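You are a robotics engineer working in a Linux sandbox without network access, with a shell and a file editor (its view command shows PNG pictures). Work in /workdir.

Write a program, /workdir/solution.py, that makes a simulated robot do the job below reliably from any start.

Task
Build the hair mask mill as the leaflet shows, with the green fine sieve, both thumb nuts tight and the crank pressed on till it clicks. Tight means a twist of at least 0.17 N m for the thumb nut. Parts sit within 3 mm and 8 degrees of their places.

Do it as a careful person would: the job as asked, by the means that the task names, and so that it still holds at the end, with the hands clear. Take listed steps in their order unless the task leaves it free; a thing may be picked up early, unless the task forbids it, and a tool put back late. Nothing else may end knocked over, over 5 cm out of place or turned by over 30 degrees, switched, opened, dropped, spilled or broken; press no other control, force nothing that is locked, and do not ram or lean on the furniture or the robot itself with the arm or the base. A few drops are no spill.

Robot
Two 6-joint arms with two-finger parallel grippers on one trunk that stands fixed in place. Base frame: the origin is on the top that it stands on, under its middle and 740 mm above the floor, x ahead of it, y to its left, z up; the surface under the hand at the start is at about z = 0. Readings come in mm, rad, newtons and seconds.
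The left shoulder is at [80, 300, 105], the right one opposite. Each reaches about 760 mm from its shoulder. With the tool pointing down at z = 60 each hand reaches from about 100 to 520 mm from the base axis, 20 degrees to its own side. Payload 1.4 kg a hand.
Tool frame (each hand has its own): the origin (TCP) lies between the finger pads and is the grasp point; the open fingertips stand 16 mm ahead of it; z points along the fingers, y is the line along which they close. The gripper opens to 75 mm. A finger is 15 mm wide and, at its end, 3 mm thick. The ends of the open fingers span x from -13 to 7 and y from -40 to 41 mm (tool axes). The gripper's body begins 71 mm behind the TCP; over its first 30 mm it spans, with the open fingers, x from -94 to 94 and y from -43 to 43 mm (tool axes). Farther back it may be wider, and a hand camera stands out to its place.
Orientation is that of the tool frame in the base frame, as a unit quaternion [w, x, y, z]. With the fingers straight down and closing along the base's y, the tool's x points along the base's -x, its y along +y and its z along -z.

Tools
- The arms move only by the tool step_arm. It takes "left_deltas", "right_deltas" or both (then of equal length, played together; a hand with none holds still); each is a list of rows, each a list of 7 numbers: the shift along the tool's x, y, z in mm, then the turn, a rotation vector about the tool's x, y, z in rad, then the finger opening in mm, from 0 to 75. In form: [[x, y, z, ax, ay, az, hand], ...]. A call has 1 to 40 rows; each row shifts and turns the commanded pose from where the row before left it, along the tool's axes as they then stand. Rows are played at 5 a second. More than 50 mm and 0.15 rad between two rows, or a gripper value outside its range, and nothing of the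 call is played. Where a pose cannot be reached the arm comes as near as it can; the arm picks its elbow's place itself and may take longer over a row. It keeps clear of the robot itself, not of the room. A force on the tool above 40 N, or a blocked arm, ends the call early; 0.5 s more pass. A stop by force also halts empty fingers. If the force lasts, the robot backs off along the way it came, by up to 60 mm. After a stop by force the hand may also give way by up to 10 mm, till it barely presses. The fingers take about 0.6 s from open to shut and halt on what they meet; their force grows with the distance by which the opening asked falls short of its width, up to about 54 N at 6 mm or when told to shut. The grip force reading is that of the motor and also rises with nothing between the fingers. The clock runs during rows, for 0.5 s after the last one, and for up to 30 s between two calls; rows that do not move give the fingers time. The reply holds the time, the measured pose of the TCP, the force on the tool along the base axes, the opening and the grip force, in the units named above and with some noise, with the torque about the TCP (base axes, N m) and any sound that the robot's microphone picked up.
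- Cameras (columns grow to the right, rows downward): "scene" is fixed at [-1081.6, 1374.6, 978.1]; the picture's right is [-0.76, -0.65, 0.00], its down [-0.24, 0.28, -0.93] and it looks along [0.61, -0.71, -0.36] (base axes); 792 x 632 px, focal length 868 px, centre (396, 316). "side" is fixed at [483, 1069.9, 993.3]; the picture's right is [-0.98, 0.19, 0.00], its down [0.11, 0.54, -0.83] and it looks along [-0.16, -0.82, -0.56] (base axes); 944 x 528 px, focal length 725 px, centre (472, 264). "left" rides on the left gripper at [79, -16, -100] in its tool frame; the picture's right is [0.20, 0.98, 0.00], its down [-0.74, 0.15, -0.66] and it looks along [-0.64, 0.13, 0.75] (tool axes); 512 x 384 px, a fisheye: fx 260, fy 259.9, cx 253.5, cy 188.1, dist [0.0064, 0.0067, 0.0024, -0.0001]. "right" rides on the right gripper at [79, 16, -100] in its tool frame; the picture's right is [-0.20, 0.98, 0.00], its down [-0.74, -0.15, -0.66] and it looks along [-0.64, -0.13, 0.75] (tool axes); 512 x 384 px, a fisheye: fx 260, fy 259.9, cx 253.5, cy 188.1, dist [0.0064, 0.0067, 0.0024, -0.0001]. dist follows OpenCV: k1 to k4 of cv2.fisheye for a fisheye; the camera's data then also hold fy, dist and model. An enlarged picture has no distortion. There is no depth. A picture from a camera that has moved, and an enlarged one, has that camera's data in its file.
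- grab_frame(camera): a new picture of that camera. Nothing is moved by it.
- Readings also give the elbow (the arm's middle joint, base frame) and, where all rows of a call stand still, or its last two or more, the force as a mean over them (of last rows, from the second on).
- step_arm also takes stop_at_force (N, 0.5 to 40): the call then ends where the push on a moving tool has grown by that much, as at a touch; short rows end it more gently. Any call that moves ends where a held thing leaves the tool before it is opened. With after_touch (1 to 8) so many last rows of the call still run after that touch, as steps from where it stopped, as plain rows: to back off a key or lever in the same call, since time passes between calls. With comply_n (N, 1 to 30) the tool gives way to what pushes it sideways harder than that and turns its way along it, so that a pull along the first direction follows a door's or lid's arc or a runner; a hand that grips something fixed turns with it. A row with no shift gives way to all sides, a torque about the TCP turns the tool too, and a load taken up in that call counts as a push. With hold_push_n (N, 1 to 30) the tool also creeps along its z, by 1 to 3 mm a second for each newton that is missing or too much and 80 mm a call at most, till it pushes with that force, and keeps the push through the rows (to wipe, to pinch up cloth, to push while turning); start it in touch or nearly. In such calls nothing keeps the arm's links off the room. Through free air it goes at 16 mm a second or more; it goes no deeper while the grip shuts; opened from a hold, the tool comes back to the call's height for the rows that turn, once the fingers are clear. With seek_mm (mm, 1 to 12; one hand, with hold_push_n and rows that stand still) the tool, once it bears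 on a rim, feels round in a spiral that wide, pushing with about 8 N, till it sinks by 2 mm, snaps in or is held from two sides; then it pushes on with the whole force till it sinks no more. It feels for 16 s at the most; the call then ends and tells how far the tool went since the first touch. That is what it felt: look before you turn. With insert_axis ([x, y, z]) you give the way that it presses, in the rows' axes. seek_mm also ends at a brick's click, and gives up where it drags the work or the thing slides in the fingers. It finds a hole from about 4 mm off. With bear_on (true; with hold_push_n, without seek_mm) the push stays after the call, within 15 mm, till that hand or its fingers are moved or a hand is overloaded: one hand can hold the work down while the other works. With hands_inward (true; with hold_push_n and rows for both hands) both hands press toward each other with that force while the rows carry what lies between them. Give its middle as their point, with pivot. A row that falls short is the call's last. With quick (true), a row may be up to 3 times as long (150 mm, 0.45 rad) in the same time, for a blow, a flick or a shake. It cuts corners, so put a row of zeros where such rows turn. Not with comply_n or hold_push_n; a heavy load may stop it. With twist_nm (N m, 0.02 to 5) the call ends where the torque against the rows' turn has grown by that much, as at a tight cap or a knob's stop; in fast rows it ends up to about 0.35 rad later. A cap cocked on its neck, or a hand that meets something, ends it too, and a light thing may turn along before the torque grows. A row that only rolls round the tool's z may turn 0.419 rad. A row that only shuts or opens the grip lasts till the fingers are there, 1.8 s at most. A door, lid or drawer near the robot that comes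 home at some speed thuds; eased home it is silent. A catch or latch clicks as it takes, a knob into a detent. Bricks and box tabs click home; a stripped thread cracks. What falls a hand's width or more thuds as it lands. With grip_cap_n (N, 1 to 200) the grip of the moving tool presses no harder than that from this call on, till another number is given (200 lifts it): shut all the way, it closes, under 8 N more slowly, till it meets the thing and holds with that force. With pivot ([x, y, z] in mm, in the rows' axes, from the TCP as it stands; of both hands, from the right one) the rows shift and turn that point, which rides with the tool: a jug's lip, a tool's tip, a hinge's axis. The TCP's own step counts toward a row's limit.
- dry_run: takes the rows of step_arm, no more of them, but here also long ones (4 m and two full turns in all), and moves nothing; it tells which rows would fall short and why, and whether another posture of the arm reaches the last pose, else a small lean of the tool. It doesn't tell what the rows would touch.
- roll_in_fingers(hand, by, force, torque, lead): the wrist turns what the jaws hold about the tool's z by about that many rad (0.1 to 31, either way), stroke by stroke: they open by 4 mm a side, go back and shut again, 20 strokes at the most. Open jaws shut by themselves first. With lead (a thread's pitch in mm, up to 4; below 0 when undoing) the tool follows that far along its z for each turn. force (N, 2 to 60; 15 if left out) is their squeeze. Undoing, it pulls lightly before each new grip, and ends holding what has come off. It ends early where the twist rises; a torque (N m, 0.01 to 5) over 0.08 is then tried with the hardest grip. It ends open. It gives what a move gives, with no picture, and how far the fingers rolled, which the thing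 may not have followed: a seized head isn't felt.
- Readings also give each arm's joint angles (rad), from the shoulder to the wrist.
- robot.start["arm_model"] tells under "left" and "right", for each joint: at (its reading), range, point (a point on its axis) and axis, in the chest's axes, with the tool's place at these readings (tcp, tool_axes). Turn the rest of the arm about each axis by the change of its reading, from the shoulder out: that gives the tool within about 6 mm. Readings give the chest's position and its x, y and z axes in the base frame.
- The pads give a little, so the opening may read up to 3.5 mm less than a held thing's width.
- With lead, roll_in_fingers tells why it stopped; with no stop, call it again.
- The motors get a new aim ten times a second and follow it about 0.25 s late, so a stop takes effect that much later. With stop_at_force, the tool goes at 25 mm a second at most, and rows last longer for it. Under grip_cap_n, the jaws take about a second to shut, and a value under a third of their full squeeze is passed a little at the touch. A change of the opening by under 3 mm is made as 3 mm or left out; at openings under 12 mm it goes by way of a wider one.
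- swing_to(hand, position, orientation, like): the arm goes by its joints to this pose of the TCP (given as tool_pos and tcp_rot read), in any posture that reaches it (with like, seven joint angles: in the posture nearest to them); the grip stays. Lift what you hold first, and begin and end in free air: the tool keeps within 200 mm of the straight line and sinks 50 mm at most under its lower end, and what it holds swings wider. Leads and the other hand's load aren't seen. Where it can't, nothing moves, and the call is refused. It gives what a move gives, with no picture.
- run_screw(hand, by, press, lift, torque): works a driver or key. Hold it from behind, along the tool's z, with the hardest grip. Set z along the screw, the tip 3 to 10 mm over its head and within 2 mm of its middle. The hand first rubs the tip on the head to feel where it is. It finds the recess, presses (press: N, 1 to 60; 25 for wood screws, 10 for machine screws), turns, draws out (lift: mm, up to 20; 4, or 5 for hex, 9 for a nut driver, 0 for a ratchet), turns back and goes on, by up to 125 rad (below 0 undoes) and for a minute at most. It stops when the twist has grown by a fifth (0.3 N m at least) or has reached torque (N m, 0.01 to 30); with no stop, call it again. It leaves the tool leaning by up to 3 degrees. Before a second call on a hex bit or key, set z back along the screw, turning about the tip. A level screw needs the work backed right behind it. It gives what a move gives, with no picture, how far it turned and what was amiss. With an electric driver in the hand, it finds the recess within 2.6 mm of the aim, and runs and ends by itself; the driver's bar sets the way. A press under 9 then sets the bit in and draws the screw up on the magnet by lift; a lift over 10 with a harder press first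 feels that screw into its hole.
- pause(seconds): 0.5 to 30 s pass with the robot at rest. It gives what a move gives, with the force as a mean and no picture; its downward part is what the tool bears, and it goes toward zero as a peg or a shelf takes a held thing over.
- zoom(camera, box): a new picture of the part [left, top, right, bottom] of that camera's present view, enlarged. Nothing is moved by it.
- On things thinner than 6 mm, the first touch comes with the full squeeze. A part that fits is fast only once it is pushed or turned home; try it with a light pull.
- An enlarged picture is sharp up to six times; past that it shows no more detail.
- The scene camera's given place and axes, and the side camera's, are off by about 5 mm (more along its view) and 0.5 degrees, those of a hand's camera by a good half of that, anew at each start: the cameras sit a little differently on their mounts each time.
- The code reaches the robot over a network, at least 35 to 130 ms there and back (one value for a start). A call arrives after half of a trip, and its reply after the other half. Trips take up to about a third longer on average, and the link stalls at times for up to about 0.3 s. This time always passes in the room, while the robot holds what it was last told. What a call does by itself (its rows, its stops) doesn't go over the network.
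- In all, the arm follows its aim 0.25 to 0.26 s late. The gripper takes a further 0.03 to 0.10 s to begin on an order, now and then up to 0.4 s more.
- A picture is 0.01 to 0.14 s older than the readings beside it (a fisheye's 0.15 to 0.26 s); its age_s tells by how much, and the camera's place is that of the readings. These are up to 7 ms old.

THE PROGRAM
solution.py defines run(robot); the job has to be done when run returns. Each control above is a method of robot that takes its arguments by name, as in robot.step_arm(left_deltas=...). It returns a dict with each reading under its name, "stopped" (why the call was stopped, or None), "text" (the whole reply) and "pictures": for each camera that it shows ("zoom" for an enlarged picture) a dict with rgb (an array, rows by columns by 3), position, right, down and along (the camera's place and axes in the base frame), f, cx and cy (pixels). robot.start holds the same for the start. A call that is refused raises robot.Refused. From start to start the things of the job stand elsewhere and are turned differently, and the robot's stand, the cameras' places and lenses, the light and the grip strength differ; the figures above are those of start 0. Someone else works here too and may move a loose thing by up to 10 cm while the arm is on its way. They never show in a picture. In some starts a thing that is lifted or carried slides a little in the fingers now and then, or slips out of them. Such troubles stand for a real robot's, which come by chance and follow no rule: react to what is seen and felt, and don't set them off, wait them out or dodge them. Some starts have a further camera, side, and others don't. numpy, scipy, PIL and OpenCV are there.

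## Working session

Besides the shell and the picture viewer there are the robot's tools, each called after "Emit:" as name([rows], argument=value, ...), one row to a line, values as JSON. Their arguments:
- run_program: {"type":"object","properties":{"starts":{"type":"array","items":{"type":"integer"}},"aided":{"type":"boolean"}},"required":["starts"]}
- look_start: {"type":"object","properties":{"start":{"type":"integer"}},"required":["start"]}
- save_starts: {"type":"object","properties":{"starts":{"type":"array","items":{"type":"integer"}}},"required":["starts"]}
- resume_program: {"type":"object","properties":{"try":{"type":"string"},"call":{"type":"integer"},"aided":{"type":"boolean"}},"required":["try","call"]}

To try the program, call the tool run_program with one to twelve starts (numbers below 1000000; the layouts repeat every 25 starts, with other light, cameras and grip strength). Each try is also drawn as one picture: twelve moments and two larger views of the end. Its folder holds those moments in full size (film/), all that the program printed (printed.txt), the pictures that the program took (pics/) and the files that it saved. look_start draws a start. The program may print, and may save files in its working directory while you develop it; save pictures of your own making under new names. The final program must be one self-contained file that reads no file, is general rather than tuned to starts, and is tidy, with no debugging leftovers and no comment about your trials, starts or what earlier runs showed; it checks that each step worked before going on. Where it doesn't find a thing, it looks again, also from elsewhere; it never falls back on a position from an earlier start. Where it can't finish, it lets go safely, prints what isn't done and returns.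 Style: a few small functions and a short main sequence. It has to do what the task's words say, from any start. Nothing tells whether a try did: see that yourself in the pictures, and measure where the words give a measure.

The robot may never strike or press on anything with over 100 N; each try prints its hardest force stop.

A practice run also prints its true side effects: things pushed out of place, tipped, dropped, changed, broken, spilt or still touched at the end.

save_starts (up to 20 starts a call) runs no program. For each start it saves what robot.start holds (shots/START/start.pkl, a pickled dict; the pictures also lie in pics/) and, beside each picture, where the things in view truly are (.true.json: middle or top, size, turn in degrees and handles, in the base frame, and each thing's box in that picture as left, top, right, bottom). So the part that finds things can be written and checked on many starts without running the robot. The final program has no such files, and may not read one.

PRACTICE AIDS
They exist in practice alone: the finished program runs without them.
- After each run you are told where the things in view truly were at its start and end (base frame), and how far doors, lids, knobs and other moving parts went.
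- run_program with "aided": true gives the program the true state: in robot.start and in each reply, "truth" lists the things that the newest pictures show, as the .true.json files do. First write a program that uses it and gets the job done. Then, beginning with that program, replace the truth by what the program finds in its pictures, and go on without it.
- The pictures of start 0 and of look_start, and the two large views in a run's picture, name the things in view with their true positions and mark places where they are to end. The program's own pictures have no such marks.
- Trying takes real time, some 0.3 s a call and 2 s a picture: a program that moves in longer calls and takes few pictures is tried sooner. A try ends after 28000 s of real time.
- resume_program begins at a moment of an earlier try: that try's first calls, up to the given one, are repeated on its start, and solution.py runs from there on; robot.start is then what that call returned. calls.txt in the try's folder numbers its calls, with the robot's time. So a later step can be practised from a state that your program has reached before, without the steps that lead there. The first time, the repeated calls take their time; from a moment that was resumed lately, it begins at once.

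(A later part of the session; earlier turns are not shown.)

```bash
cd /workdir; cat > lay.py <<'E'
import json,glob,pickle,sys
import numpy as np
def things(s):
    T={}
    for f in glob.glob(f'shots/{s}/pics/*.true.json'):
        for t in json.load(open(f))['things']:
            T[(t['name'],tuple(t['centre']))]=t
    return list(T.values())
if __name__=='__main__':
  for s in range(28):
    d=pickle.load(open(f'shots/{s}/start.pkl','rb'))
    print('==',s,{c:np.round(p['position']).tolist() for c,p in d['pictures'].items()})
    print('   ','; '.join(f"{t['name']} {t['centre'][0]:.0f},{t['centre'][1]:.0f},{t['centre'][2]:.0f} y{t['yaw']:.0f}"+(f" t{t['tilt']}" if t['tilt'] else '') for t in sorted(things(s),key=lambda t:t['name']) if 'comb' not in t['name']))
E
python3 lay.py
```

```text
== 0 {'scene': [-1082.0, 1375.0, 978.0], 'right': [322.0, -278.0, 224.0], 'left': [320.0, 278.0, 217.0], 'side': [483.0, 1070.0, 993.0]}
    bridge bar 432,-259,5 y-106; brush back 291,212,16 y-90; brush frame 423,403,4 y2; catch cup 164,-223,29 y136; crank 446,-52,10 y73 t90; fine sieve 154,-471,13 y179; mill hopper 317,-454,23 y9; mill paddle 310,-587,36 y-100; mill stand 331,-202,70 y-90; spacer ring 252,-605,5 y46; thumb nut 375,29,7 y-166; thumb nut 242,-226,7 y-104
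== 1 {'scene': [580.0, 962.0, 1193.0], 'right': [322.0, -277.0, 228.0], 'left': [320.0, 278.0, 221.0], 'side': [-1614.0, 1884.0, 1540.0]}
    bridge bar 205,150,5 y-160; brush back 291,412,16 y-90; catch cup 136,-164,29 y-172; coarse sieve 266,-152,13 y-90; crank 414,173,10 y-119 t90; fine sieve 380,-202,13 y85; mill hopper 411,-319,23 y153; mill paddle 147,-426,36 y162; spacer ring 227,-294,5 y-87; thumb nut 344,241,7 y167; thumb nut 219,41,7 y9; thumb screw 396,298,16 y-90
== 2 {'scene': [-863.0, 1278.0, 1396.0], 'right': [322.0, -277.0, 223.0], 'left': [320.0, 278.0, 207.0], 'side': [582.0, 174.0, 1394.0]}
    bridge bar 424,11,5 y-81; brush back 291,412,16 y-90; catch cup 449,-147,29 y-85; coarse sieve 266,-152,13 y-90; crank 192,5,10 y-124 t90; fine sieve 357,-136,13 y-85; mill hopper 406,-269,23 y-22; mill paddle 234,-408,36 y-171; spacer ring 193,-229,5 y-34; thumb nut 174,75,7 y-69; thumb nut 434,183,7 y-122; thumb screw 396,298,16 y-90
== 3 {'scene': [469.0, -572.0, 1357.0], 'right': [320.0, -283.0, 226.0], 'left': [320.0, 279.0, 218.0], 'side': [-1338.0, 1394.0, 466.0]}
    bridge bar 471,-493,5 y103; brush back 291,112,16 y-90; brush cushion 283,303,6 y-5; brush frame 423,303,4 y2; catch cup 125,-530,29 y61; crank 431,-156,10 y-138 t90; fine sieve 120,-634,13 y-141; mill hopper 376,-555,23 y88; mill paddle 205,-341,36 y-87; mill stand 331,-302,70 y-90; spacer ring 272,-549,5 y75; thumb nut 326,-120,7 y-152; thumb nut 191,-248,7 y-158
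== 4 {'scene': [566.0, 914.0, 1236.0], 'right': [321.0, -279.0, 223.0], 'left': [320.0, 277.0, 215.0], 'side': [-1293.0, 1480.0, 1531.0]}
    bridge bar 375,-185,5 y92; brush back 291,412,16 y-90; catch cup 137,-25,29 y90; coarse sieve 266,-152,13 y-90; crank 468,-36,10 y173 t90; fine sieve 481,-329,13 y-45; mill hopper 200,-249,23 y175; mill paddle 307,-424,36 y-5; spacer ring 310,-225,5 y-51; thumb nut 354,158,7 y-100; thumb nut 225,125,7 y-52; thumb screw 396,298,16 y-90
== 5 {'scene': [-889.0, 1684.0, 1017.0], 'right': [321.0, -279.0, 224.0], 'left': [320.0, 277.0, 216.0], 'side': [-1768.0, 1961.0, 1423.0]}
    bridge bar 432,11,5 y-101; brush back 241,462,16 y-90; catch cup 347,-347,29 y-127; crank 432,287,10 y-54 t90; fine sieve 280,-197,13 y-53; leaflet 583,-72,133 y-90; leaflet 583,518,133 y-90; mill hopper 28,-126,23 y-171; mill paddle 155,-262,36 y-177; spacer ring 360,-277,5 y167; thumb nut 276,233,7 y24; thumb screw 346,348,16 y-90
== 6 {'scene': [-1217.0, 1478.0, 1034.0], 'right': [321.0, -279.0, 223.0], 'left': [320.0, 277.0, 214.0], 'side': [-208.0, 1404.0, 1309.0]}
    bridge bar 449,91,5 y-54; brush back 291,412,16 y-90; catch cup 381,-147,29 y62; coarse sieve 266,-152,13 y-90; crank 139,47,10 y-74 t90; fine sieve 186,-104,13 y4; mill hopper 292,-316,23 y92; mill paddle 160,-349,36 y-105; spacer ring 422,-34,5 y-8; thumb nut 256,112,7 y-151; thumb nut 320,201,7 y-166; thumb screw 396,298,16 y-90
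== 7 {'scene': [-1073.0, 1178.0, 1400.0], 'right': [322.0, -278.0, 222.0], 'left': [320.0, 278.0, 214.0], 'side': [567.0, -40.0, 1398.0]}
    bridge bar 453,62,5 y-132; brush back 291,412,16 y-90; catch cup 157,3,29 y-150; coarse sieve 266,-152,13 y-90; crank 449,-78,10 y-91 t90; fine sieve 227,-303,13 y-98; mill hopper 461,-352,23 y-83; mill paddle 349,-429,36 y-53; spacer ring 281,-371,5 y-90; thumb nut 355,133,7 y-7; thumb nut 427,216,7 y64; thumb screw 396,298,16 y-90
== 8 {'scene': [422.0, 620.0, 1468.0], 'right': [322.0, -278.0, 223.0], 'left': [321.0, 278.0, 215.0], 'side': [-1646.0, 2379.0, 447.0]}
    bridge bar 191,23,5 y-104; brush back 291,412,16 y-90; catch cup 483,-397,29 y73; coarse sieve 266,-152,13 y-90; crank 471,171,10 y137 t90; fine sieve 326,-430,13 y-76; mill hopper 406,-207,23 y-71; mill paddle 179,-416,36 y25; spacer ring 182,-272,5 y-152; thumb nut 480,90,7 y-139; thumb nut 462,-69,7 y150; thumb screw 396,298,16 y-90
== 9 {'scene': [299.0, -336.0, 1427.0], 'right': [320.0, -278.0, 225.0], 'left': [319.0, 277.0, 208.0], 'side': [-1228.0, 1051.0, 1429.0]}
    bridge bar 364,-27,5 y-101; catch cup 119,0,29 y74; crank 304,162,10 y98 t90; fine sieve 228,107,13 y-73; leaflet 534,418,133 y-90; leaflet 505,-139,133 y-90; mill hopper 251,-305,23 y-11; mill paddle 409,-427,36 y124; spacer ring 312,-172,5 y-144; thumb nut 67,-142,7 y-130; thumb nut 193,180,7 y-153; thumb screw 296,248,16 y-90
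== 10 {'scene': [605.0, 1506.0, 352.0], 'right': [322.0, -278.0, 223.0], 'left': [319.0, 278.0, 215.0], 'side': [-642.0, 2265.0, 405.0]}
    bridge bar 460,-84,5 y-61; brush back 291,412,16 y-90; catch cup 478,-407,29 y-52; coarse sieve 266,-152,13 y-90; crank 477,86,10 y108 t90; fine sieve 204,63,13 y107; leaflet 633,-122,133 y-90; mill hopper 350,-268,23 y-19; mill paddle 491,-222,36 y84; thumb nut 404,153,7 y63; thumb nut 226,189,7 y146; thumb screw 396,298,16 y-90
== 11 {'scene': [381.0, -387.0, 1436.0], 'right': [322.0, -278.0, 223.0], 'left': [320.0, 279.0, 214.0], 'side': [-1465.0, 2344.0, 708.0]}
    bridge bar 435,-44,5 y98; brush back 291,312,16 y-90; catch cup 425,-405,29 y-35; coarse sieve 266,-252,13 y-90; crank 545,79,10 y-119 t90; fine sieve 302,90,13 y179; mill hopper 205,-86,23 y88; mill paddle 199,-392,36 y-10; spacer ring 410,-277,5 y99; thumb nut 355,-266,7 y165; thumb nut 390,123,7 y164; thumb screw 396,198,16 y-90
== 12 {'scene': [-787.0, 1621.0, 1126.0], 'right': [321.0, -279.0, 224.0], 'left': [321.0, 278.0, 218.0], 'side': [-1115.0, 2522.0, 938.0]}
    bridge bar 225,230,5 y143; brush back 241,462,16 y-90; catch cup 236,-353,29 y83; crank 358,232,10 y168 t90; fine sieve 126,-75,13 y-5; leaflet 566,-119,133 y-91; mill hopper 344,-197,23 y-17; mill paddle 105,-172,36 y-171; spacer ring 303,-343,5 y-136; thumb nut 428,56,7 y-124; thumb nut 121,35,7 y-78; thumb screw 346,348,16 y-90
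== 13 {'scene': [-595.0, 1303.0, 1466.0], 'right': [322.0, -278.0, 223.0], 'left': [321.0, 277.0, 214.0], 'side': [352.0, 722.0, 1465.0]}
    bridge bar 417,80,5 y100; brush back 241,462,16 y-90; catch cup 428,-329,29 y-8; crank 184,46,10 y-100 t90; fine sieve 328,-80,13 y-168; leaflet 583,-72,133 y-90; mill hopper 304,-209,23 y-6; mill paddle 160,-258,36 y-106; spacer ring 75,-44,5 y-44; thumb nut 49,106,7 y140; thumb nut 446,274,7 y147; thumb screw 346,348,16 y-90
== 14 {'scene': [-1184.0, 1613.0, 1251.0], 'right': [320.0, -278.0, 230.0], 'left': [320.0, 278.0, 230.0], 'side': [575.0, 556.0, 1308.0]}
    bridge bar 145,9,5 y-23; brush back 291,212,16 y-90; brush frame 423,403,4 y2; catch cup 216,-153,29 y93; crank 459,-69,10 y109 t90; fine sieve 456,-284,13 y86; mill hopper 367,-453,23 y11; mill paddle 65,-418,36 y119; mill stand 331,-202,70 y-90; spacer ring 388,-551,5 y-28; thumb nut 529,-5,7 y134; thumb nut 448,30,7 y-102
== 15 {'scene': [-842.0, 1774.0, 892.0], 'right': [322.0, -278.0, 223.0], 'left': [320.0, 278.0, 209.0], 'side': [-931.0, 2648.0, 702.0]}
    bridge bar 200,196,5 y3; brush back 291,462,16 y-90; catch cup 435,270,29 y-167; coarse sieve 266,-102,13 y-90; crank 427,-10,10 y-51 t90; fine sieve 129,-112,13 y79; mill hopper 264,-242,23 y1; mill paddle 456,-244,36 y146; spacer ring 485,-107,5 y-95; thumb nut 230,-36,7 y79; thumb nut 426,137,7 y154; thumb screw 396,348,16 y-90
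== 16 {'scene': [-587.0, 1672.0, 939.0], 'right': [321.0, -278.0, 222.0], 'left': [320.0, 278.0, 214.0], 'side': [-1588.0, 1351.0, 720.0]}
    bridge bar 171,28,5 y-68; brush back 291,362,16 y-90; catch cup 441,61,29 y-57; coarse sieve 266,-202,13 y-90; crank 206,162,10 y-70 t90; fine sieve 355,-195,13 y-92; mill hopper 310,-305,23 y-3; mill paddle 495,-441,36 y-118; spacer ring 192,-238,5 y-31; thumb nut 496,-27,7 y130; thumb nut 448,-33,7 y157; thumb screw 396,248,16 y-90
== 17 {'scene': [182.0, 1666.0, 416.0], 'right': [322.0, -278.0, 223.0], 'left': [321.0, 278.0, 220.0], 'side': [-1408.0, 1275.0, 1551.0]}
    bridge bar 405,110,5 y-135; brush back 291,312,16 y-90; catch cup 180,-46,29 y88; coarse sieve 266,-252,13 y-90; crank 199,105,10 y-135 t90; fine sieve 428,-255,13 y154; mill hopper 335,-387,23 y154; mill paddle 175,-422,36 y-89; spacer ring 455,-529,5 y-68; thumb nut 189,31,7 y108; thumb nut 501,-170,7 y2; thumb screw 396,198,16 y-90
== 18 {'scene': [492.0, 533.0, 1413.0], 'right': [320.0, -279.0, 225.0], 'left': [320.0, 277.0, 217.0], 'side': [-1437.0, 1144.0, 1111.0]}
    bridge bar 179,66,5 y158; brush back 291,312,16 y-90; catch cup 393,-245,29 y171; coarse sieve 266,-252,13 y-90; crank 192,-90,10 y-71 t90; fine sieve 446,-3,13 y-50; mill hopper 408,-379,23 y-39; mill paddle 146,-354,36 y158; spacer ring 191,-496,5 y-67; thumb nut 374,86,7 y-72; thumb nut 426,-151,7 y85; thumb screw 396,198,16 y-90
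== 19 {'scene': [-81.0, -18.0, 641.0], 'right': [322.0, -278.0, 223.0], 'left': [321.0, 277.0, 215.0], 'side': [-72.0, 1339.0, 1227.0]}
    bridge bar 238,-111,5 y98; brush back 291,312,16 y-90; catch cup 340,-308,29 y7; coarse sieve 266,-252,13 y-90; crank 484,-42,10 y-73 t90; fine sieve 199,-444,13 y-18; mill hopper 387,-456,23 y-25; mill paddle 460,-232,36 y-100; spacer ring 371,-237,5 y78; thumb nut 242,143,7 y-70; thumb nut 344,114,7 y57; thumb screw 396,198,16 y-90
== 20 {'scene': [-1409.0, 1310.0, 1519.0], 'right': [321.0, -278.0, 224.0], 'left': [320.0, 278.0, 216.0], 'side': [-306.0, 1602.0, 1519.0]}
    bridge bar 462,13,5 y5; brush back 291,312,16 y-90; catch cup 366,-259,29 y-154; coarse sieve 266,-252,13 y-90; crank 317,111,10 y33 t90; fine sieve 178,-70,13 y114; mill hopper 382,-490,23 y142; mill paddle 96,-443,36 y-26; spacer ring 177,-327,5 y89; thumb nut 142,2,7 y-81; thumb nut 130,-153,7 y90; thumb screw 396,198,16 y-90
== 21 {'scene': [-1303.0, 1223.0, 1026.0], 'right': [81.0, -521.0, 223.0], 'left': [321.0, 278.0, 215.0], 'side': [-280.0, 1167.0, 1367.0]}
    bridge bar 425,-238,5 y92; brush back 291,212,16 y-90; brush cushion 283,403,6 y-5; brush frame 423,403,4 y2; catch cup 173,-539,29 y103; crank 217,-139,10 y-105 t90; fine sieve 403,-610,13 y-122; mill hopper 351,-458,23 y-9; mill paddle 296,-623,36 y-9; spacer ring 473,-494,5 y-126; thumb nut 275,-48,7 y178; thumb nut 541,-118,7 y37
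== 22 {'scene': [-1657.0, 1146.0, 1544.0], 'right': [320.0, -277.0, 222.0], 'left': [320.0, 278.0, 231.0], 'side': [514.0, -271.0, 1295.0]}
    bridge bar 338,66,5 y147; catch cup 215,-436,29 y176; crank 105,43,10 y103 t90; fine sieve 55,-477,13 y107; leaflet 533,-222,133 y-90; leaflet 533,368,133 y-90; mill hopper 291,-298,23 y-15; mill paddle 80,-174,36 y162; spacer ring 382,-408,5 y-160; thumb nut 327,-61,7 y177; thumb nut 216,41,7 y-21; thumb screw 296,198,16 y-90
== 23 {'scene': [419.0, -197.0, 1419.0], 'right': [321.0, -278.0, 223.0], 'left': [320.0, 277.0, 215.0], 'side': [-1568.0, 1636.0, 1231.0]}
    bridge bar 467,48,5 y-60; brush back 291,462,16 y-90; catch cup 384,-105,29 y-46; coarse sieve 266,-102,13 y-90; crank 474,212,10 y89 t90; fine sieve 171,-37,13 y169; mill hopper 381,-298,23 y177; mill paddle 279,-187,36 y-94; spacer ring 144,-122,5 y-86; thumb nut 239,66,7 y114; thumb nut 168,174,7 y-7; thumb screw 396,348,16 y-90
== 24 {'scene': [-719.0, 1516.0, 1260.0], 'right': [322.0, -278.0, 223.0], 'left': [321.0, 278.0, 215.0], 'side': [-1160.0, 1752.0, 739.0]}
    bridge bar 399,53,5 y118; brush back 241,462,16 y-90; catch cup 358,-92,29 y-77; crank 121,108,10 y108 t90; fine sieve 80,-166,13 y63; leaflet 583,518,133 y-90; mill hopper 324,-252,23 y-26; mill paddle 149,-333,36 y57; spacer ring 111,-45,5 y27; thumb nut 262,225,7 y78; thumb nut 154,-9,7 y-107; thumb screw 346,348,16 y-90
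== 25 {'scene': [-83.0, -29.0, 642.0], 'right': [321.0, -278.0, 224.0], 'left': [320.0, 278.0, 219.0], 'side': [588.0, 654.0, 1217.0]}
    bridge bar 432,-259,5 y-106; brush back 291,212,16 y-90; brush frame 423,403,4 y2; catch cup 164,-223,29 y136; crank 446,-52,10 y73 t90; fine sieve 154,-471,13 y179; mill hopper 317,-454,23 y9; mill paddle 310,-587,36 y-100; mill stand 331,-202,70 y-90; spacer ring 252,-605,5 y46; thumb nut 375,29,7 y-166; thumb nut 242,-226,7 y-104
== 26 {'scene': [-1408.0, 1125.0, 1239.0], 'right': [322.0, -278.0, 228.0], 'left': [320.0, 278.0, 220.0], 'side': [595.0, 239.0, 1400.0]}
    bridge bar 205,150,5 y-160; brush back 291,412,16 y-90; catch cup 136,-164,29 y-172; coarse sieve 266,-152,13 y-90; crank 414,173,10 y-119 t90; fine sieve 380,-202,13 y85; mill hopper 411,-319,23 y153; mill paddle 147,-426,36 y162; spacer ring 227,-294,5 y-87; thumb nut 344,241,7 y167; thumb nut 219,41,7 y9; thumb screw 396,298,16 y-90
== 27 {'scene': [598.0, -193.0, 1306.0], 'right': [322.0, -278.0, 223.0], 'left': [321.0, 278.0, 207.0], 'side': [-903.0, 1148.0, 1478.0]}
    bridge bar 424,11,5 y-81; brush back 291,412,16 y-90; catch cup 449,-147,29 y-85; coarse sieve 266,-152,13 y-90; crank 192,5,10 y-124 t90; fine sieve 357,-136,13 y-85; mill hopper 406,-269,23 y-22; mill paddle 234,-408,36 y-171; spacer ring 193,-229,5 y-34; thumb nut 174,75,7 y-69; thumb nut 434,183,7 y-122; thumb screw 396,298,16 y-90
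```

```bash
cd /workdir; cat > mont.py <<'E'
import pickle,numpy as np,cv2
def grid(ims,cols,w=None):
    if w: ims=[cv2.resize(i,(w,int(i.shape[0]*w/i.shape[1])),interpolation=cv2.INTER_AREA) for i in ims]
    H=max(i.shape[0] for i in ims);W=max(i.shape[1] for i in ims)
    rows=(len(ims)+cols-1)//cols
    o=np.zeros((rows*H,cols*W,3),np.uint8)
    for k,i in enumerate(ims): o[k//cols*H:k//cols*H+i.shape[0],k%cols*W:k%cols*W+i.shape[1]]=i
    return o
if __name__=='__main__':
    D=[pickle.load(open(f'shots/{s}/start.pkl','rb')) for s in range(28)]
    cv2.imwrite('pics/m_right.png',grid([d['pictures']['right']['rgb'][...,::-1] for d in D[1:13]],4))
    cv2.imwrite('pics/m_scene.png',grid([D[i]['pictures']['scene']['rgb'][...,::-1] for i in (3,9,19,25)],2))
E
python3 mont.py
```

```text
(no output)
```

View /workdir/pics/m_right.png

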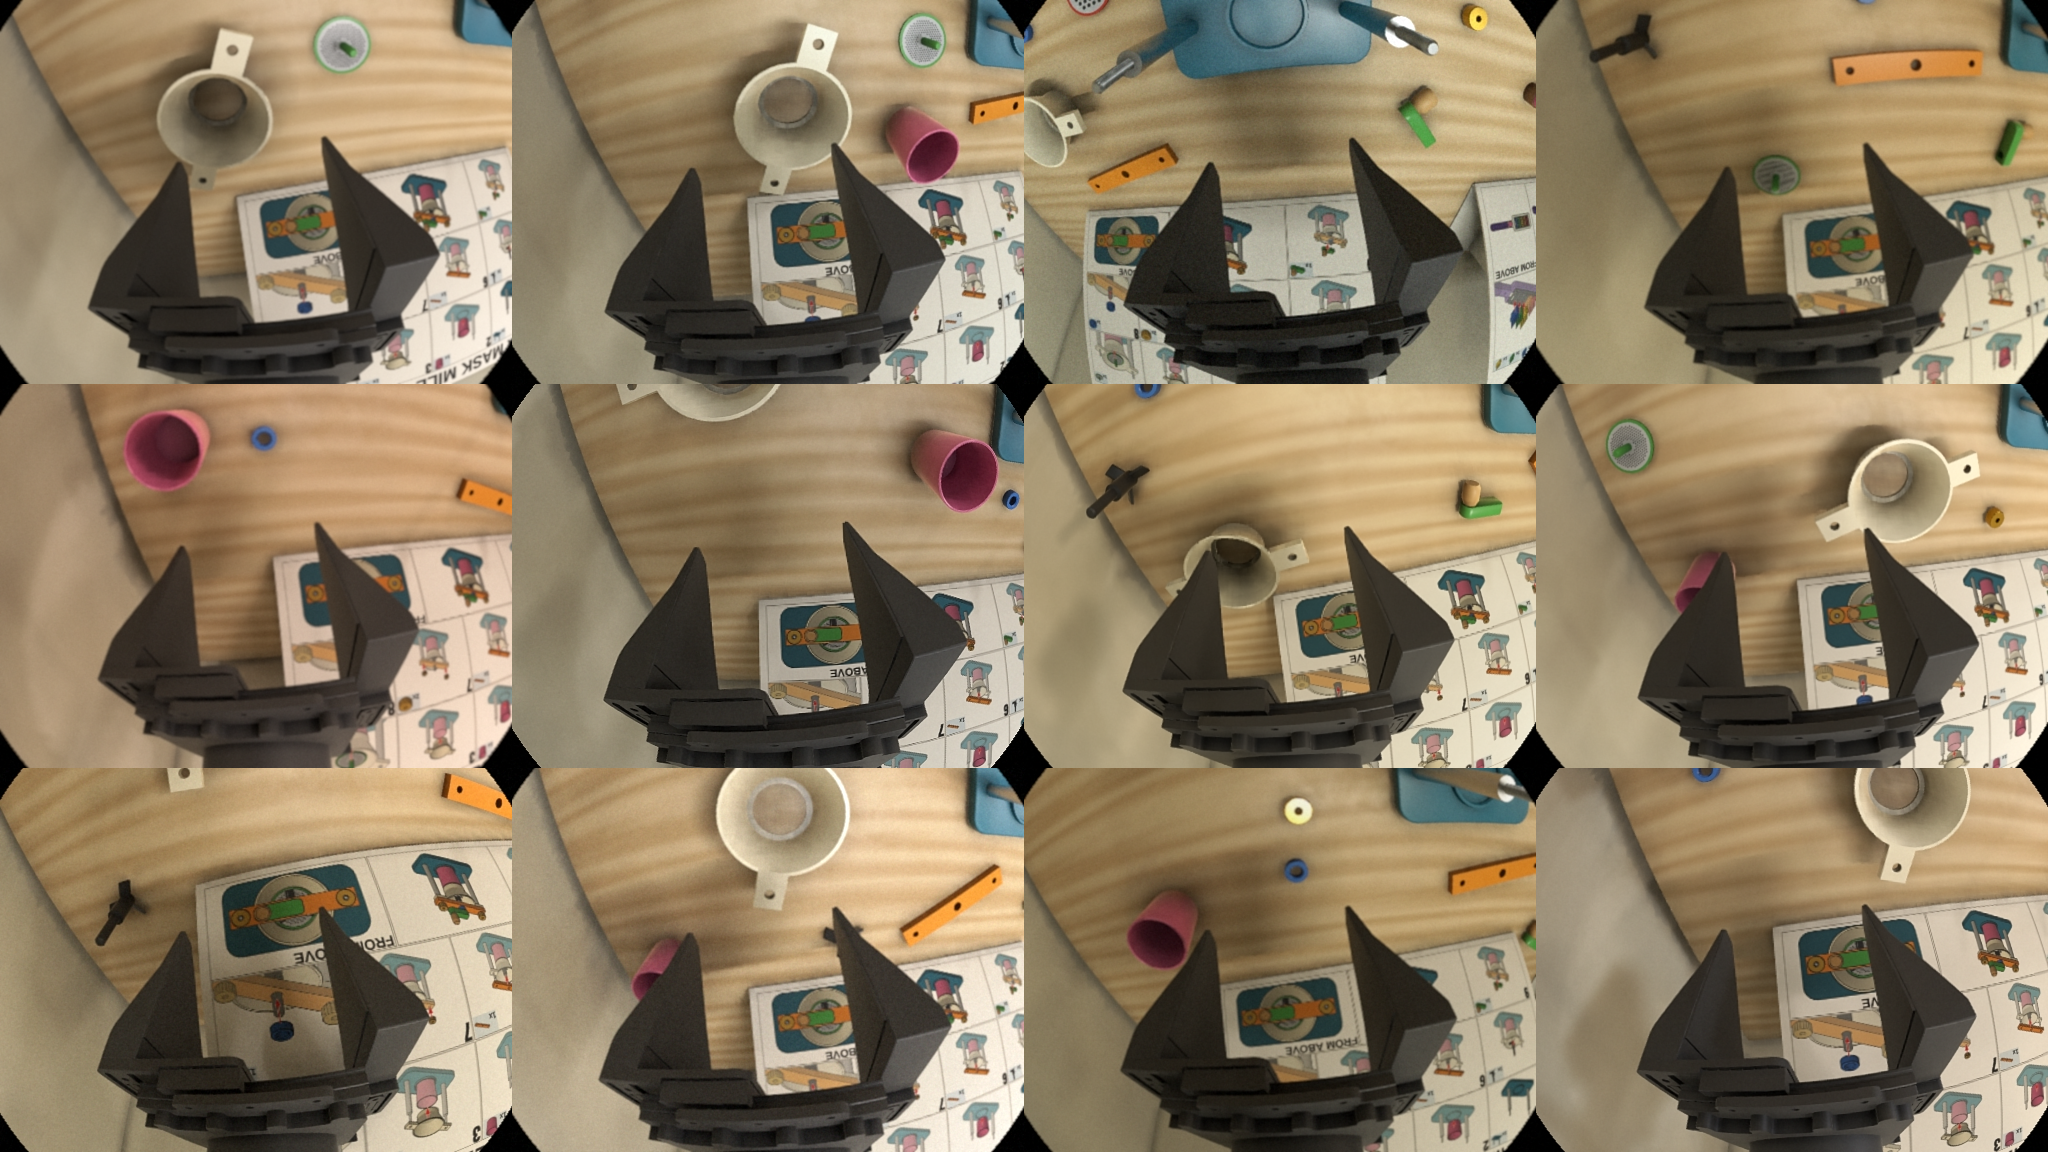

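View /workdir/pics/m_scene.png

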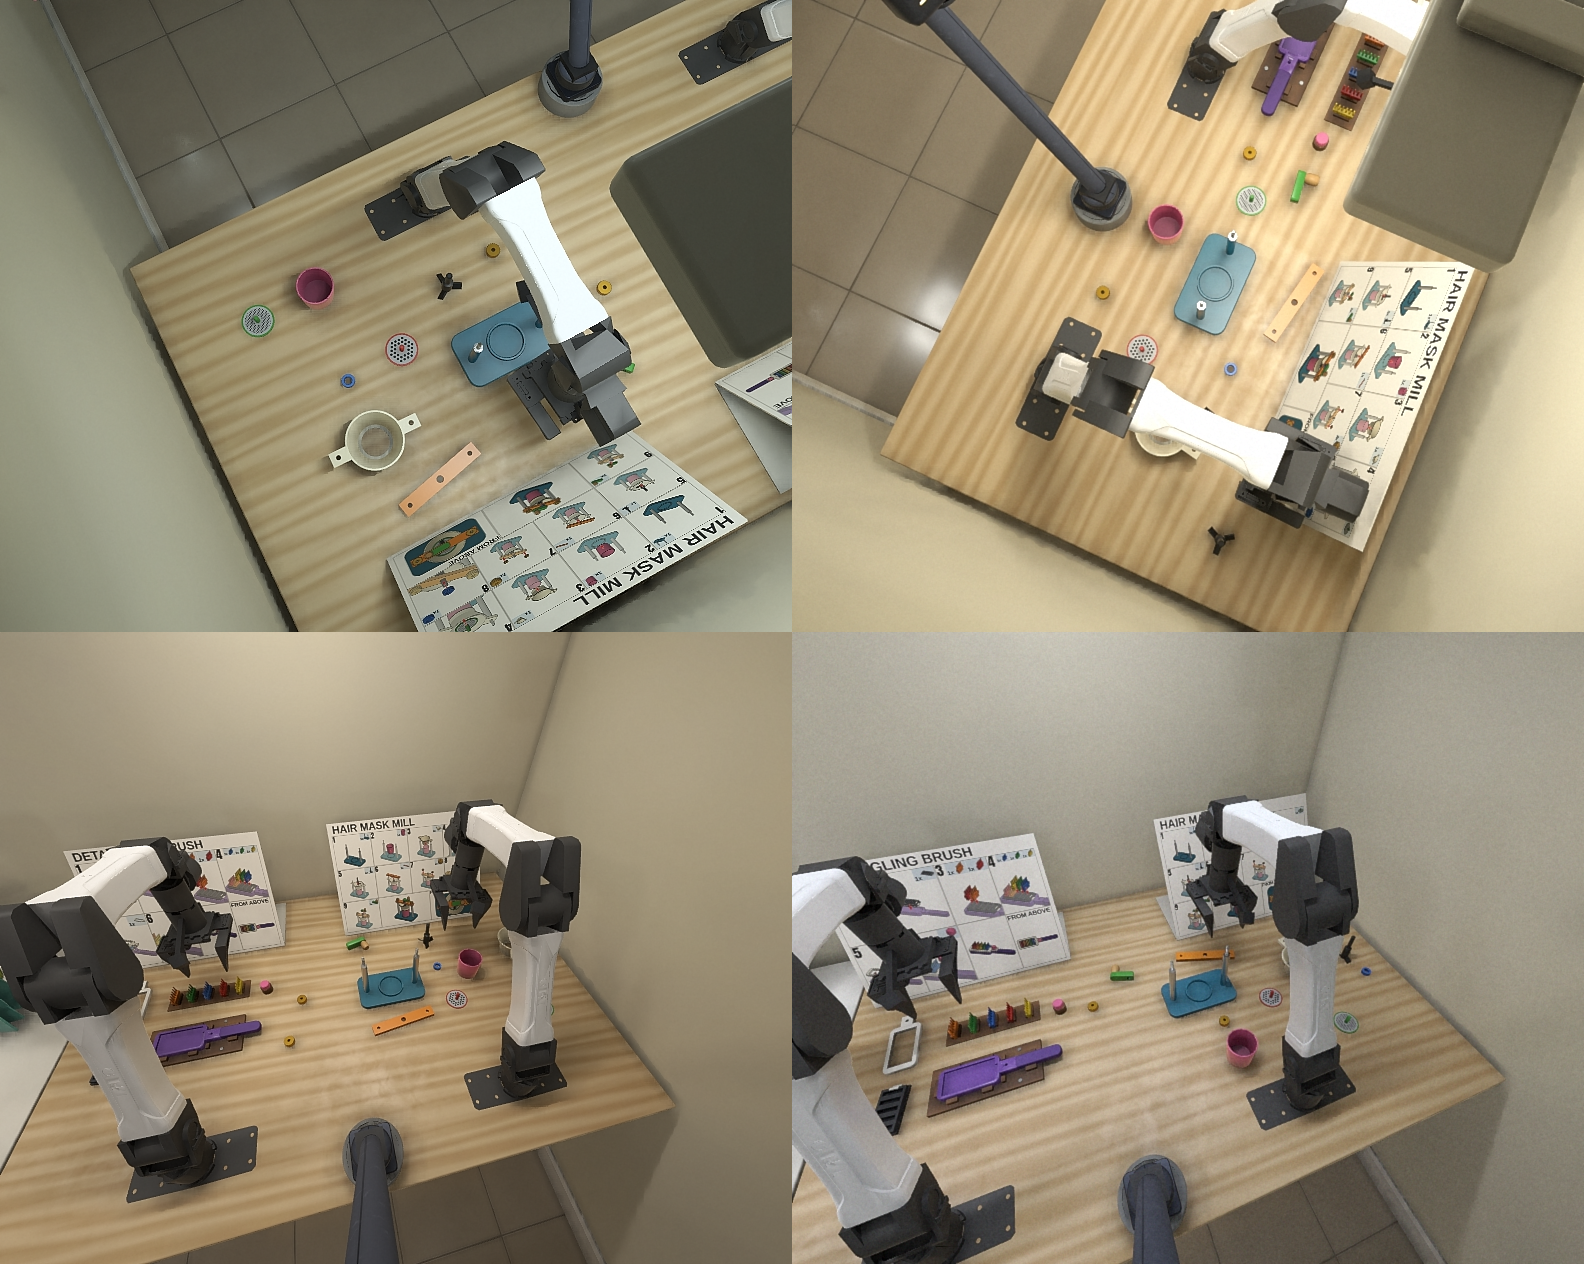

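```bash
cd /workdir; cat > solution.py <<'E'
import numpy as np, cv2
from scipy.spatial.transform import Rotation as Ro
def q2R(q): return Ro.from_quat([q[1],q[2],q[3],q[0]]).as_matrix()
def R2q(R):
    q=Ro.from_matrix(R).as_quat(); return [q[3],q[0],q[1],q[2]]
DOWN=np.diag([-1.,1,-1])
def save(name,p): cv2.imwrite(name+'.png',p['rgb'][...,::-1])
def run(robot):
    print([m for m in dir(robot) if not m.startswith('_')])
    r=robot.swing_to(hand='right',position=[200,-560,200],orientation=R2q(DOWN))
    print(r['text'], r.keys())
    r=robot.grab_frame(camera='scene'); print(r['text'], r.keys())
    r=robot.zoom(camera='scene',box=[320,170,500,310]); print(r['text']); print({k:(v if k!='rgb' else v.shape) for k,v in r['pictures']['zoom'].items()})
    for b in ([325,195,410,255],[400,190,485,250],[325,240,410,300],[400,240,485,300]):
        r=robot.zoom(camera='scene',box=b)
    r=robot.zoom(camera='right',box=[156,40,356,190]); print(r['text']); print({k:(v if k!='rgb' else v.shape) for k,v in r['pictures']['zoom'].items()})
    r=robot.step_arm(right_deltas=[[0,0,-10,0,0,0,75]]); print(r['text'], r.keys(), r['pictures'].keys())
E
```

```text
(no output)
```

Emit:
run_program(starts=[19], aided=true)

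```text
start 19: the program crashed; ended at 0 s after 1 calls; force stops 0; side effects: none; picture: runs/004_start19/film.png
truly, at the start (base frame, mm): catch cup middle [340.0, -308.0, 29.0], turned 7.0 degrees; mill hopper middle [387.0, -456.0, 23.0], turned -25.0 degrees; fine sieve middle [199.0, -444.0, 13.0], turned -18.0 degrees; mill paddle middle [460.0, -232.0, 36.0], turned -100.0 degrees; bridge bar middle [238.0, -111.0, 5.0], turned 98.0 degrees; spacer ring middle [371.0, -237.0, 5.0], turned 78.0 degrees; thumb nut middle [242.0, 143.0, 7.0], turned -70.0 degrees; thumb nut middle [344.0, 114.0, 7.0], turned 57.0 degrees; crank middle [484.0, -42.0, 10.0], turned -73.0 degrees; red comb row middle [411.0, 297.0, 21.0], turned -90.0 degrees; yellow comb row middle [411.0, 261.0, 21.0], turned -90.0 degrees; blue comb row middle [411.0, 333.0, 21.0], turned -90.0 degrees; green comb row middle [411.0, 369.0, 21.0], turned -90.0 degrees; thumb screw middle [396.0, 198.0, 16.0], turned -90.0 degrees; brush back middle [291.0, 312.0, 16.0], turned -90.0 degrees; coarse sieve middle [266.0, -252.0, 13.0], turned -90.0 degrees
truly, at the end (base frame, mm): catch cup middle [340.0, -308.0, 29.0], turned 7.0 degrees; mill hopper middle [387.0, -456.0, 23.0], turned -25.0 degrees; fine sieve middle [199.0, -444.0, 13.0], turned -18.0 degrees; mill paddle middle [460.0, -232.0, 36.0], turned -100.0 degrees; bridge bar middle [238.0, -111.0, 5.0], turned 98.0 degrees; spacer ring middle [371.0, -237.0, 5.0], turned 78.0 degrees; thumb nut middle [242.0, 143.0, 7.0], turned -70.0 degrees; thumb nut middle [344.0, 114.0, 7.0], turned 57.0 degrees; crank middle [484.0, -42.0, 10.0], turned -73.0 degrees; red comb row middle [411.0, 297.0, 21.0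], turned -90.0 degrees; yellow comb row middle [411.0, 261.0, 21.0], turned -90.0 degrees; blue comb row middle [411.0, 333.0, 21.0], turned -90.0 degrees; green comb row middle [411.0, 369.0, 21.0], turned -90.0 degrees; thumb screw middle [396.0, 198.0, 16.0], turned -90.0 degrees; brush back middle [291.0, 312.0, 16.0], turned -90.0 degrees; coarse sieve middle [266.0, -252.0, 13.0], turned -90.0 degrees
['Refused', 'start']
Traceback (most recent call last):
  File "solution.py", line 10, in run
    r=robot.swing_to(hand='right',position=[200,-560,200],orientation=R2q(DOWN))
Refused: it found no way there; nothing moved
```

```bash
cd /workdir; cat > kin.py <<'E'
import numpy as np, pickle
from scipy.spatial.transform import Rotation as Ro
DOWN=np.diag([-1.,1,-1])
def Rz(a): return np.array([[np.cos(a),-np.sin(a),0],[np.sin(a),np.cos(a),0],[0,0,1]])
def rv(v): return Ro.from_rotvec(v).as_matrix()
class Kin:
    def __init__(s,m,chest):
        ix=[0,1,3,4,5,6]
        s.at=np.array(m['at'])[ix]; s.rng=np.array(m['range'])[ix]
        s.pt=np.array(m['point'])[ix]+chest; s.ax=np.array(m['axis'])[ix]; s.ax/=np.linalg.norm(s.ax,axis=1)[:,None]
        s.tcp=np.array(m['tcp'])+chest; s.R=np.array(m['tool_axes']).T
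    def fk(s,q):
        R=np.eye(3);t=np.zeros(3);P=[];A=[]
        for i in range(6):
            P.append(R@s.pt[i]+t);A.append(R@s.ax[i])
            Ri=rv(s.ax[i]*(q[i]-s.at[i])); t=t+R@(s.pt[i]-Ri@s.pt[i]); R=R@Ri
        return R@s.tcp+t,R@s.R,np.array(P),np.array(A)
    def ik(s,p,R,q=None,n=60):
        q=s.at.copy() if q is None else q.copy()
        for _ in range(n):
            t,M,P,A=s.fk(q)
            e=np.r_[(p-t)/300,Ro.from_matrix(R@M.T).as_rotvec()]
            if np.linalg.norm(e)<1e-4: break
            J=np.vstack([np.cross(A,t-P).T/300,A.T])
            d=np.linalg.solve(J.T@J+1e-4*np.eye(6),J.T@e)
            q=np.clip(q+d*min(1,.4/np.abs(d).max()),s.rng[:,0],s.rng[:,1])
        return q,np.linalg.norm(e[:3])*300,np.linalg.norm(e[3:])
if __name__=='__main__':
    for st in (0,1,21):
        d=pickle.load(open(f'shots/{st}/start.pkl','rb'))
        for h in ('left','right'):
            k=Kin(d['arm_model'][h],np.array(d['chest position']))
            t,M,P,A=k.fk(np.array([0,0,np.pi/2,0,np.pi/2,0]))
            print(st,h,np.round(t,1),np.round(M,3).tolist()); print(np.round(P,1).tolist(),np.round(A,3).tolist())
    d=pickle.load(open(f'shots/0/start.pkl','rb'))
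    k=Kin(d['arm_model']['right'],np.array(d['chest position']))
    for z in (5,50,100,130,160,190,220,250):
        s=''
        for r in range(60,620,20):
            q,e,a=k.ik(np.array([60+r,-300,z]),DOWN)
            s+=' ok ' if e<1 and a<.005 else f'{e:3.0f} '
        print(z,s)
    print('   ',' '.join(f'{r:3d}' for r in range(60,620,20)))
    for z in (5,100,160,200):
        for r in (120,200,300,400,450):
            print(z,r,np.round(k.ik(np.array([60+r,-300,z]),DOWN)[0],2))
E
python3 kin.py
```

```text
0 left [565.4 299.9 384.8] [[-0.0, 0.0, 1.0], [-0.0, 1.0, -0.0], [-1.0, -0.0, -0.0]]
[[60.1, 299.9, 64.0], [80.1, 299.8, 104.9], [80.1, 299.9, 368.9], [325.2, 299.9, 428.9], [399.1, 299.9, 468.3], [434.4, 300.0, 428.8]] [[0.0, 0.0, -1.0], [-0.0, 1.0, 0.0], [-0.0, 1.0, 0.0], [-0.0, 1.0, 0.0], [0.0, 0.0, 1.0], [-1.0, 0.0, 0.0]]
0 right [ 565.5 -300.1  384.9] [[-0.0, 0.0, 1.0], [-0.0, 1.0, -0.0], [-1.0, -0.0, -0.0]]
[[60.1, -300.1, 64.0], [80.1, -300.1, 104.9], [80.1, -300.1, 368.9], [325.1, -300.0, 429.0], [399.2, -300.1, 468.4], [434.4, -300.1, 428.9]] [[0.0, 0.0, 1.0], [0.0, 1.0, 0.0], [0.0, 1.0, 0.0], [0.0, 1.0, 0.0], [-0.0, -0.0, -1.0], [1.0, -0.0, -0.0]]
1 left [565.4 300.  384.9] [[-0.0, 0.0, 1.0], [-0.0, 1.0, -0.0], [-1.0, -0.0, -0.0]]
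[[60.1, 300.0, 64.0], [80.1, 300.0, 104.9], [80.1, 300.0, 368.9], [325.1, 300.0, 428.9], [399.0, 300.0, 468.4], [434.4, 300.0, 429.0]] [[0.0, 0.0, -1.0], [0.0, 1.0, 0.0], [0.0, 1.0, -0.0], [0.0, 1.0, -0.0], [0.0, -0.0, 1.0], [-1.0, 0.0, 0.0]]
1 right [ 565.4 -300.   384.9] [[-0.0, -0.0, 1.0], [-0.0, 1.0, 0.0], [-1.0, -0.0, 0.0]]
[[60.1, -300.0, 64.0], [80.1, -300.0, 104.9], [80.1, -300.0, 369.0], [325.1, -300.0, 428.9], [399.1, -300.0, 468.4], [434.4, -300.0, 428.8]] [[0.0, 0.0, 1.0], [0.0, 1.0, 0.0], [0.0, 1.0, 0.0], [0.0, 1.0, 0.0], [-0.0, -0.0, -1.0], [1.0, 0.0, 0.0]]
21 left [565.4 300.2 385. ] [[0.0, -0.0, 1.0], [-0.0, 1.0, 0.0], [-1.0, -0.0, 0.0]]
[[60.0, 300.1, 64.1], [80.0, 300.0, 105.0], [80.0, 300.1, 369.0], [325.0, 300.1, 429.1], [399.1, 300.2, 468.6], [434.3, 300.1, 429.1]] [[0.0, 0.0, -1.0], [-0.0, 1.0, 0.0], [-0.0, 1.0, 0.0], [-0.0, 1.0, -0.0], [0.0, 0.0, 1.0], [-1.0, -0.0, -0.0]]
21 right [ 565.3 -300.   385. ] [[-0.0, 0.0, 1.0], [-0.0, 1.0, -0.0], [-1.0, -0.0, -0.0]]
[[60.0, -299.9, 64.1], [80.0, -299.9, 105.0], [80.0, -299.9, 369.0], [325.1, -299.9, 429.0], [399.0, -299.9, 468.5], [434.4, -299.9, 429.0]] [[0.0, 0.0, 1.0], [0.0, 1.0, 0.0], [0.0, 1.0, 0.0], [0.0, 1.0, 0.0], [0.0, -0.0, -1.0], [1.0, -0.0, -0.0]]
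5  ok  ok  ok  ok  ok  ok  ok  ok  ok  ok  ok  ok  ok  ok  ok  ok  ok  ok  ok  ok  ok   8  10  26  44  63  82 103 
50  ok  ok  ok  ok  ok  ok  ok  ok  ok  ok  ok  ok  ok  ok  ok  ok  ok  ok  ok  ok  24  34  19  21  38  58  78  99 
100  ok  ok  ok  ok  ok  ok  ok  ok  ok  ok  ok  ok  ok  ok  ok  ok  ok  ok  11  23  59  40  26  26  40  59  79  99 
130   5  ok  ok  ok  ok  ok  ok  ok  ok  ok  ok  ok  ok  ok  ok  ok   2  26 107  78  58  41  29  31  44  62  82 102 
160  32  20   9  ok  ok  ok  ok  ok  ok  ok  ok  ok  ok  ok   8  23  51 109  95  75  57  41  32  36  50  67  86 106 
190  61  49  38  29  22  17  13  11  10  11  13  18  25  36  54 130 118 109  90  71  54  41  36  43  57  74  92 112 
220  96  83  72  63  56  50  47  45  45  47  52  60  76 126 150 144 121 102  84  66  52  42  42  51  65  82 100 119 
250 152 132 118 107 100  95  92  92  96 107 164 155 158 169 113 129 111  93  77  62  50  45  49  60  74  91 109 128 
     60  80 100 120 140 160 180 200 220 240 260 280 300 320 340 360 380 400 420 440 460 480 500 520 540 560 580 600
5 120 [ 0.   -0.32  2.58  0.88  1.57  0.  ]
5 200 [0.   0.02 2.31 0.82 1.57 0.  ]
5 300 [0.   0.37 1.88 0.9  1.57 0.  ]
5 400 [0.   0.74 1.29 1.11 1.57 0.  ]
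5 450 [0.   1.   0.83 1.32 1.57 0.  ]
100 120 [ 0.   -0.42  2.26  1.31  1.57  0.  ]
100 200 [ 0.   -0.1   2.02  1.22  1.57  0.  ]
100 300 [0.   0.28 1.61 1.26 1.57 0.  ]
100 400 [0.   0.72 0.94 1.48 1.57 0.  ]
100 450 [0.   0.97 0.49 1.48 1.57 0.  ]
160 120 [ 0.   -0.4   2.    1.54  1.57  0.  ]
160 200 [ 0.   -0.1   1.78  1.46  1.57  0.  ]
160 300 [0.   0.29 1.35 1.5  1.57 0.  ]
160 400 [0.   0.78 0.53 1.54 1.57 0.  ]
160 450 [0.   0.86 0.49 1.4  1.57 0.  ]
200 120 [ 0.   -0.35  1.8   1.54  1.57  0.  ]
200 200 [ 0.   -0.07  1.58  1.54  1.57  0.  ]
200 300 [0.   0.34 1.11 1.54 1.57 0.  ]
200 400 [0.   0.73 0.49 1.44 1.57 0.  ]
200 450 [0.   0.79 0.49 1.39 1.57 0.  ]
```

```bash
cd /workdir; cat > base.py <<'E'
import numpy as np, cv2, pickle
from scipy.spatial.transform import Rotation as Ro
def q2R(q): return Ro.from_quat([q[1],q[2],q[3],q[0]]).as_matrix()
def R2q(R):
    q=Ro.from_matrix(R).as_quat(); return [q[3],q[0],q[1],q[2]]
DOWN=np.diag([-1.,1,-1])
def Rz(a): return np.array([[np.cos(a),-np.sin(a),0],[np.sin(a),np.cos(a),0],[0,0,1]])
def rv(v): return Ro.from_rotvec(v).as_matrix()
class Hand:
    def __init__(s,robot,name):
        s.robot=robot;s.name=name;s.take(robot.start);s.cp=s.p.copy();s.cR=s.R.copy();s.g=75
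    def take(s,r):
        s.r=r;s.p=np.array(r[s.name+'_tool_pos']);s.R=q2R(r[s.name+'_tcp_rot']);s.F=np.array(r[s.name+'_wrist_force']);s.w=r[s.name+'_gripper_width']
    def go(s,p=None,R=None,g=None,step=30,astep=.12,still=0,**kw):
        p=s.cp if p is None else np.array(p,float);R=s.cR if R is None else R;g=s.g if g is None else g
        w=Ro.from_matrix(s.cR.T@R).as_rotvec()
        n=int(max(1,np.ceil(np.linalg.norm(p-s.cp)/step),np.ceil(np.linalg.norm(w)/astep)))
        rows=[];M=s.cR
        for i in range(n):
            rows.append([*map(float,M.T@(p-s.cp)/n),*map(float,w/n),g]);M=M@rv(w/n)
        rows+=[[0,0,0,0,0,0,g]]*still
        r=s.robot.step_arm(**{s.name+'_deltas':rows},**kw)
        s.cp,s.cR,s.g=p,R,g;s.take(r);return r
E
cat base.py > solution.py; cat >> solution.py <<'E'
def run(robot):
    h=Hand(robot,'right')
    r=h.go([250,-560,160],Rz(-.9)@DOWN)
    print(r['text'], r.keys(), r['pictures'].keys())
    r=robot.grab_frame(camera='scene'); print(r['text'], r.keys())
    r=robot.zoom(camera='scene',box=[320,170,500,310]); print(r['text']); print({k:(v if k!='rgb' else v.shape) for k,v in r['pictures']['zoom'].items()})
    for b in ([325,195,410,255],[400,190,485,250],[325,240,410,300],[400,240,485,300]):
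        r=robot.zoom(camera='scene',box=b)
    r=robot.zoom(camera='right',box=[156,40,356,190]); print(r['text']); print({k:(v if k!='rgb' else v.shape) for k,v in r['pictures']['zoom'].items()})
    print(r.get('truth'))
E
```

```text
(no output)
```

Emit:
run_program(starts=[19], aided=true)

```text
start 19: the program ran to its end; ended at 3 s after 8 calls; force stops 0; side effects: none; picture: runs/005_start19/film.png
truly, at the start (base frame, mm): catch cup middle [340.0, -308.0, 29.0], turned 7.0 degrees; mill hopper middle [387.0, -456.0, 23.0], turned -25.0 degrees; fine sieve middle [199.0, -444.0, 13.0], turned -18.0 degrees; mill paddle middle [460.0, -232.0, 36.0], turned -100.0 degrees; bridge bar middle [238.0, -111.0, 5.0], turned 98.0 degrees; spacer ring middle [371.0, -237.0, 5.0], turned 78.0 degrees; thumb nut middle [242.0, 143.0, 7.0], turned -70.0 degrees; thumb nut middle [344.0, 114.0, 7.0], turned 57.0 degrees; crank middle [484.0, -42.0, 10.0], turned -73.0 degrees; red comb row middle [411.0, 297.0, 21.0], turned -90.0 degrees; yellow comb row middle [411.0, 261.0, 21.0], turned -90.0 degrees; blue comb row middle [411.0, 333.0, 21.0], turned -90.0 degrees; green comb row middle [411.0, 369.0, 21.0], turned -90.0 degrees; thumb screw middle [396.0, 198.0, 16.0], turned -90.0 degrees; brush back middle [291.0, 312.0, 16.0], turned -90.0 degrees; coarse sieve middle [266.0, -252.0, 13.0], turned -90.0 degrees
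truly, at the end (base frame, mm): catch cup middle [340.0, -308.0, 29.0], turned 7.0 degrees; mill hopper middle [387.0, -456.0, 23.0], turned -25.0 degrees; fine sieve middle [199.0, -444.0, 13.0], turned -18.0 degrees; mill paddle middle [460.0, -232.0, 36.0], turned -100.0 degrees; bridge bar middle [238.0, -111.0, 5.0], turned 98.0 degrees; spacer ring middle [371.0, -237.0, 5.0], turned 78.0 degrees; thumb nut middle [242.0, 143.0, 7.0], turned -70.0 degrees; thumb nut middle [344.0, 114.0, 7.0], turned 57.0 degrees; crank middle [484.0, -42.0, 10.0], turned -73.0 degrees; red comb row middle [411.0, 297.0, 21.0], turned -90.0 degrees; yellow comb row middle [411.0, 261.0, 21.0], turned -90.0 degrees; blue comb row middle [411.0, 333.0, 21.0], turned -90.0 degrees; green comb row middle [411.0, 369.0, 21.0], turned -90.0 degrees; thumb screw middle [396.0, 198.0, 16.0], turned -90.0 degrees; brush back middle [291.0, 312.0, 16.0], turned -90.0 degrees; brush frame middle [423.0, 503.0, 4.0], turned 2.0 degrees
': (632, 792, 3)}
2.16 times; it has an f, cx and cy of its own
{'position': array([ 239.4, -416.9,  254.5]), 'right': array([ 0.7434,  0.6688, -0.0092]), 'down': array([ 0.5408, -0.593 ,  0.5965]), 'along': array([ 0.3935, -0.4484, -0.8025]), 'f': 560.9, 'cx': 248.6, 'cy': 443.8, 'age_s': 0.175, 'rgb': (512, 512, 3)}
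[{'name': 'catch cup', 'centre': [340.0, -308.0, 29.0], 'size': [58.0, 57.0, 58.0], 'yaw': 7.0, 'tilt': 0, 'foot_top_z': [0.0, 58.0]}, {'name': 'mill hopper', 'centre': [387.0, -456.0, 23.0], 'size': [144.0, 91.0, 46.0], 'yaw': -25.0, 'tilt': 0, 'foot_top_z': [0.0, 46.0]}, {'name': 'fine sieve', 'centre': [199.0, -444.0, 13.0], 'size': [52.0, 52.0, 26.0], 'yaw': -18.0, 'tilt': 0, 'foot_top_z': [0.0, 26.0]}, {'name': 'mill paddle', 'centre': [460.0, -232.0, 36.0], 'size': [47.0, 41.0, 72.0], 'yaw': -100.0, 'tilt': 0, 'foot_top_z': [0.0, 72.0]}, {'name': 'bridge bar', 'centre': [238.0, -111.0, 5.0], 'size': [146.0, 24.0, 10.0], 'yaw': 98.0, 'tilt': 0, 'foot_top_z': [0.0, 10.0]}, {'name': 'spacer ring', 'centre': [371.0, -237.0, 5.0], 'size': [21.0, 20.0, 9.0], 'yaw': 78.0, 'tilt': 0, 'foot_top_z': [0.0, 9.0]}, {'name': 'thumb nut', 'centre': [242.0, 143.0, 7.0], 'size': [23.0, 23.0, 14.0], 'yaw': -70.0, 'tilt': 0, 'foot_top_z': [0.0, 14.0]}, {'name': 'thumb nut', 'centre': [344.0, 114.0, 7.0], 'size': [23.0, 23.0, 14.0], 'yaw': 57.0, 'tilt': 0, 'foot_top_z': [0.0, 14.0]}, {'name': 'crank', 'centre': [484.0, -42.0, 10.0], 'size': [56.0, 20.0, 38.0], 'yaw': -73.0, 'tilt': 90, 'foot_top_z': [0.0, 20.0]}, {'name': 'red comb row', 'centre': [411.0, 297.0, 21.0], 'size': [9.0, 37.0, 33.0], 'yaw': -90.0, 'tilt': 0, 'foot_top_z': [4.0, 37.0]}, {'name': 'yellow comb row', 'centre': [411.0, 261.0, 21.0], 'size': [9.0, 37.0, 33.0], 'yaw': -90.0, 'tilt': 0, 'foot_top_z': [4.0, 37.0]}, {'name': 'blue comb row', 'centre': [411.0, 333.0, 21.0], 'size': [9.0, 37.0, 33.0], 'yaw': -90.0, 'tilt': 0, 'foot_top_z': [4.0, 37.0]}, {'name': 'green comb row', 'centre': [411.0, 369.0, 21.0], 'size': [9.0, 37.0, 33.0], 'yaw': -90.0, 'tilt': 0, 'foot_top_z': [4.0, 37.0]}, {'name': 'thumb screw', 'centre':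 [396.0, 198.0, 16.0], 'size': [22.0, 22.0, 28.0], 'yaw': -90.0, 'tilt': 0, 'foot_top_z': [2.0, 30.0]}, {'name': 'brush back', 'centre': [291.0, 312.0, 16.0], 'size': [217.0, 56.0, 15.0], 'yaw': -90.0, 'tilt': 0, 'foot_top_z': [8.0, 23.0]}, {'name': 'brush frame', 'centre': [423.0, 503.0, 4.0], 'size': [129.0, 56.0, 8.0], 'yaw': 2.0, 'tilt': 0, 'foot_top_z': [0.0, 8.0]}]
```

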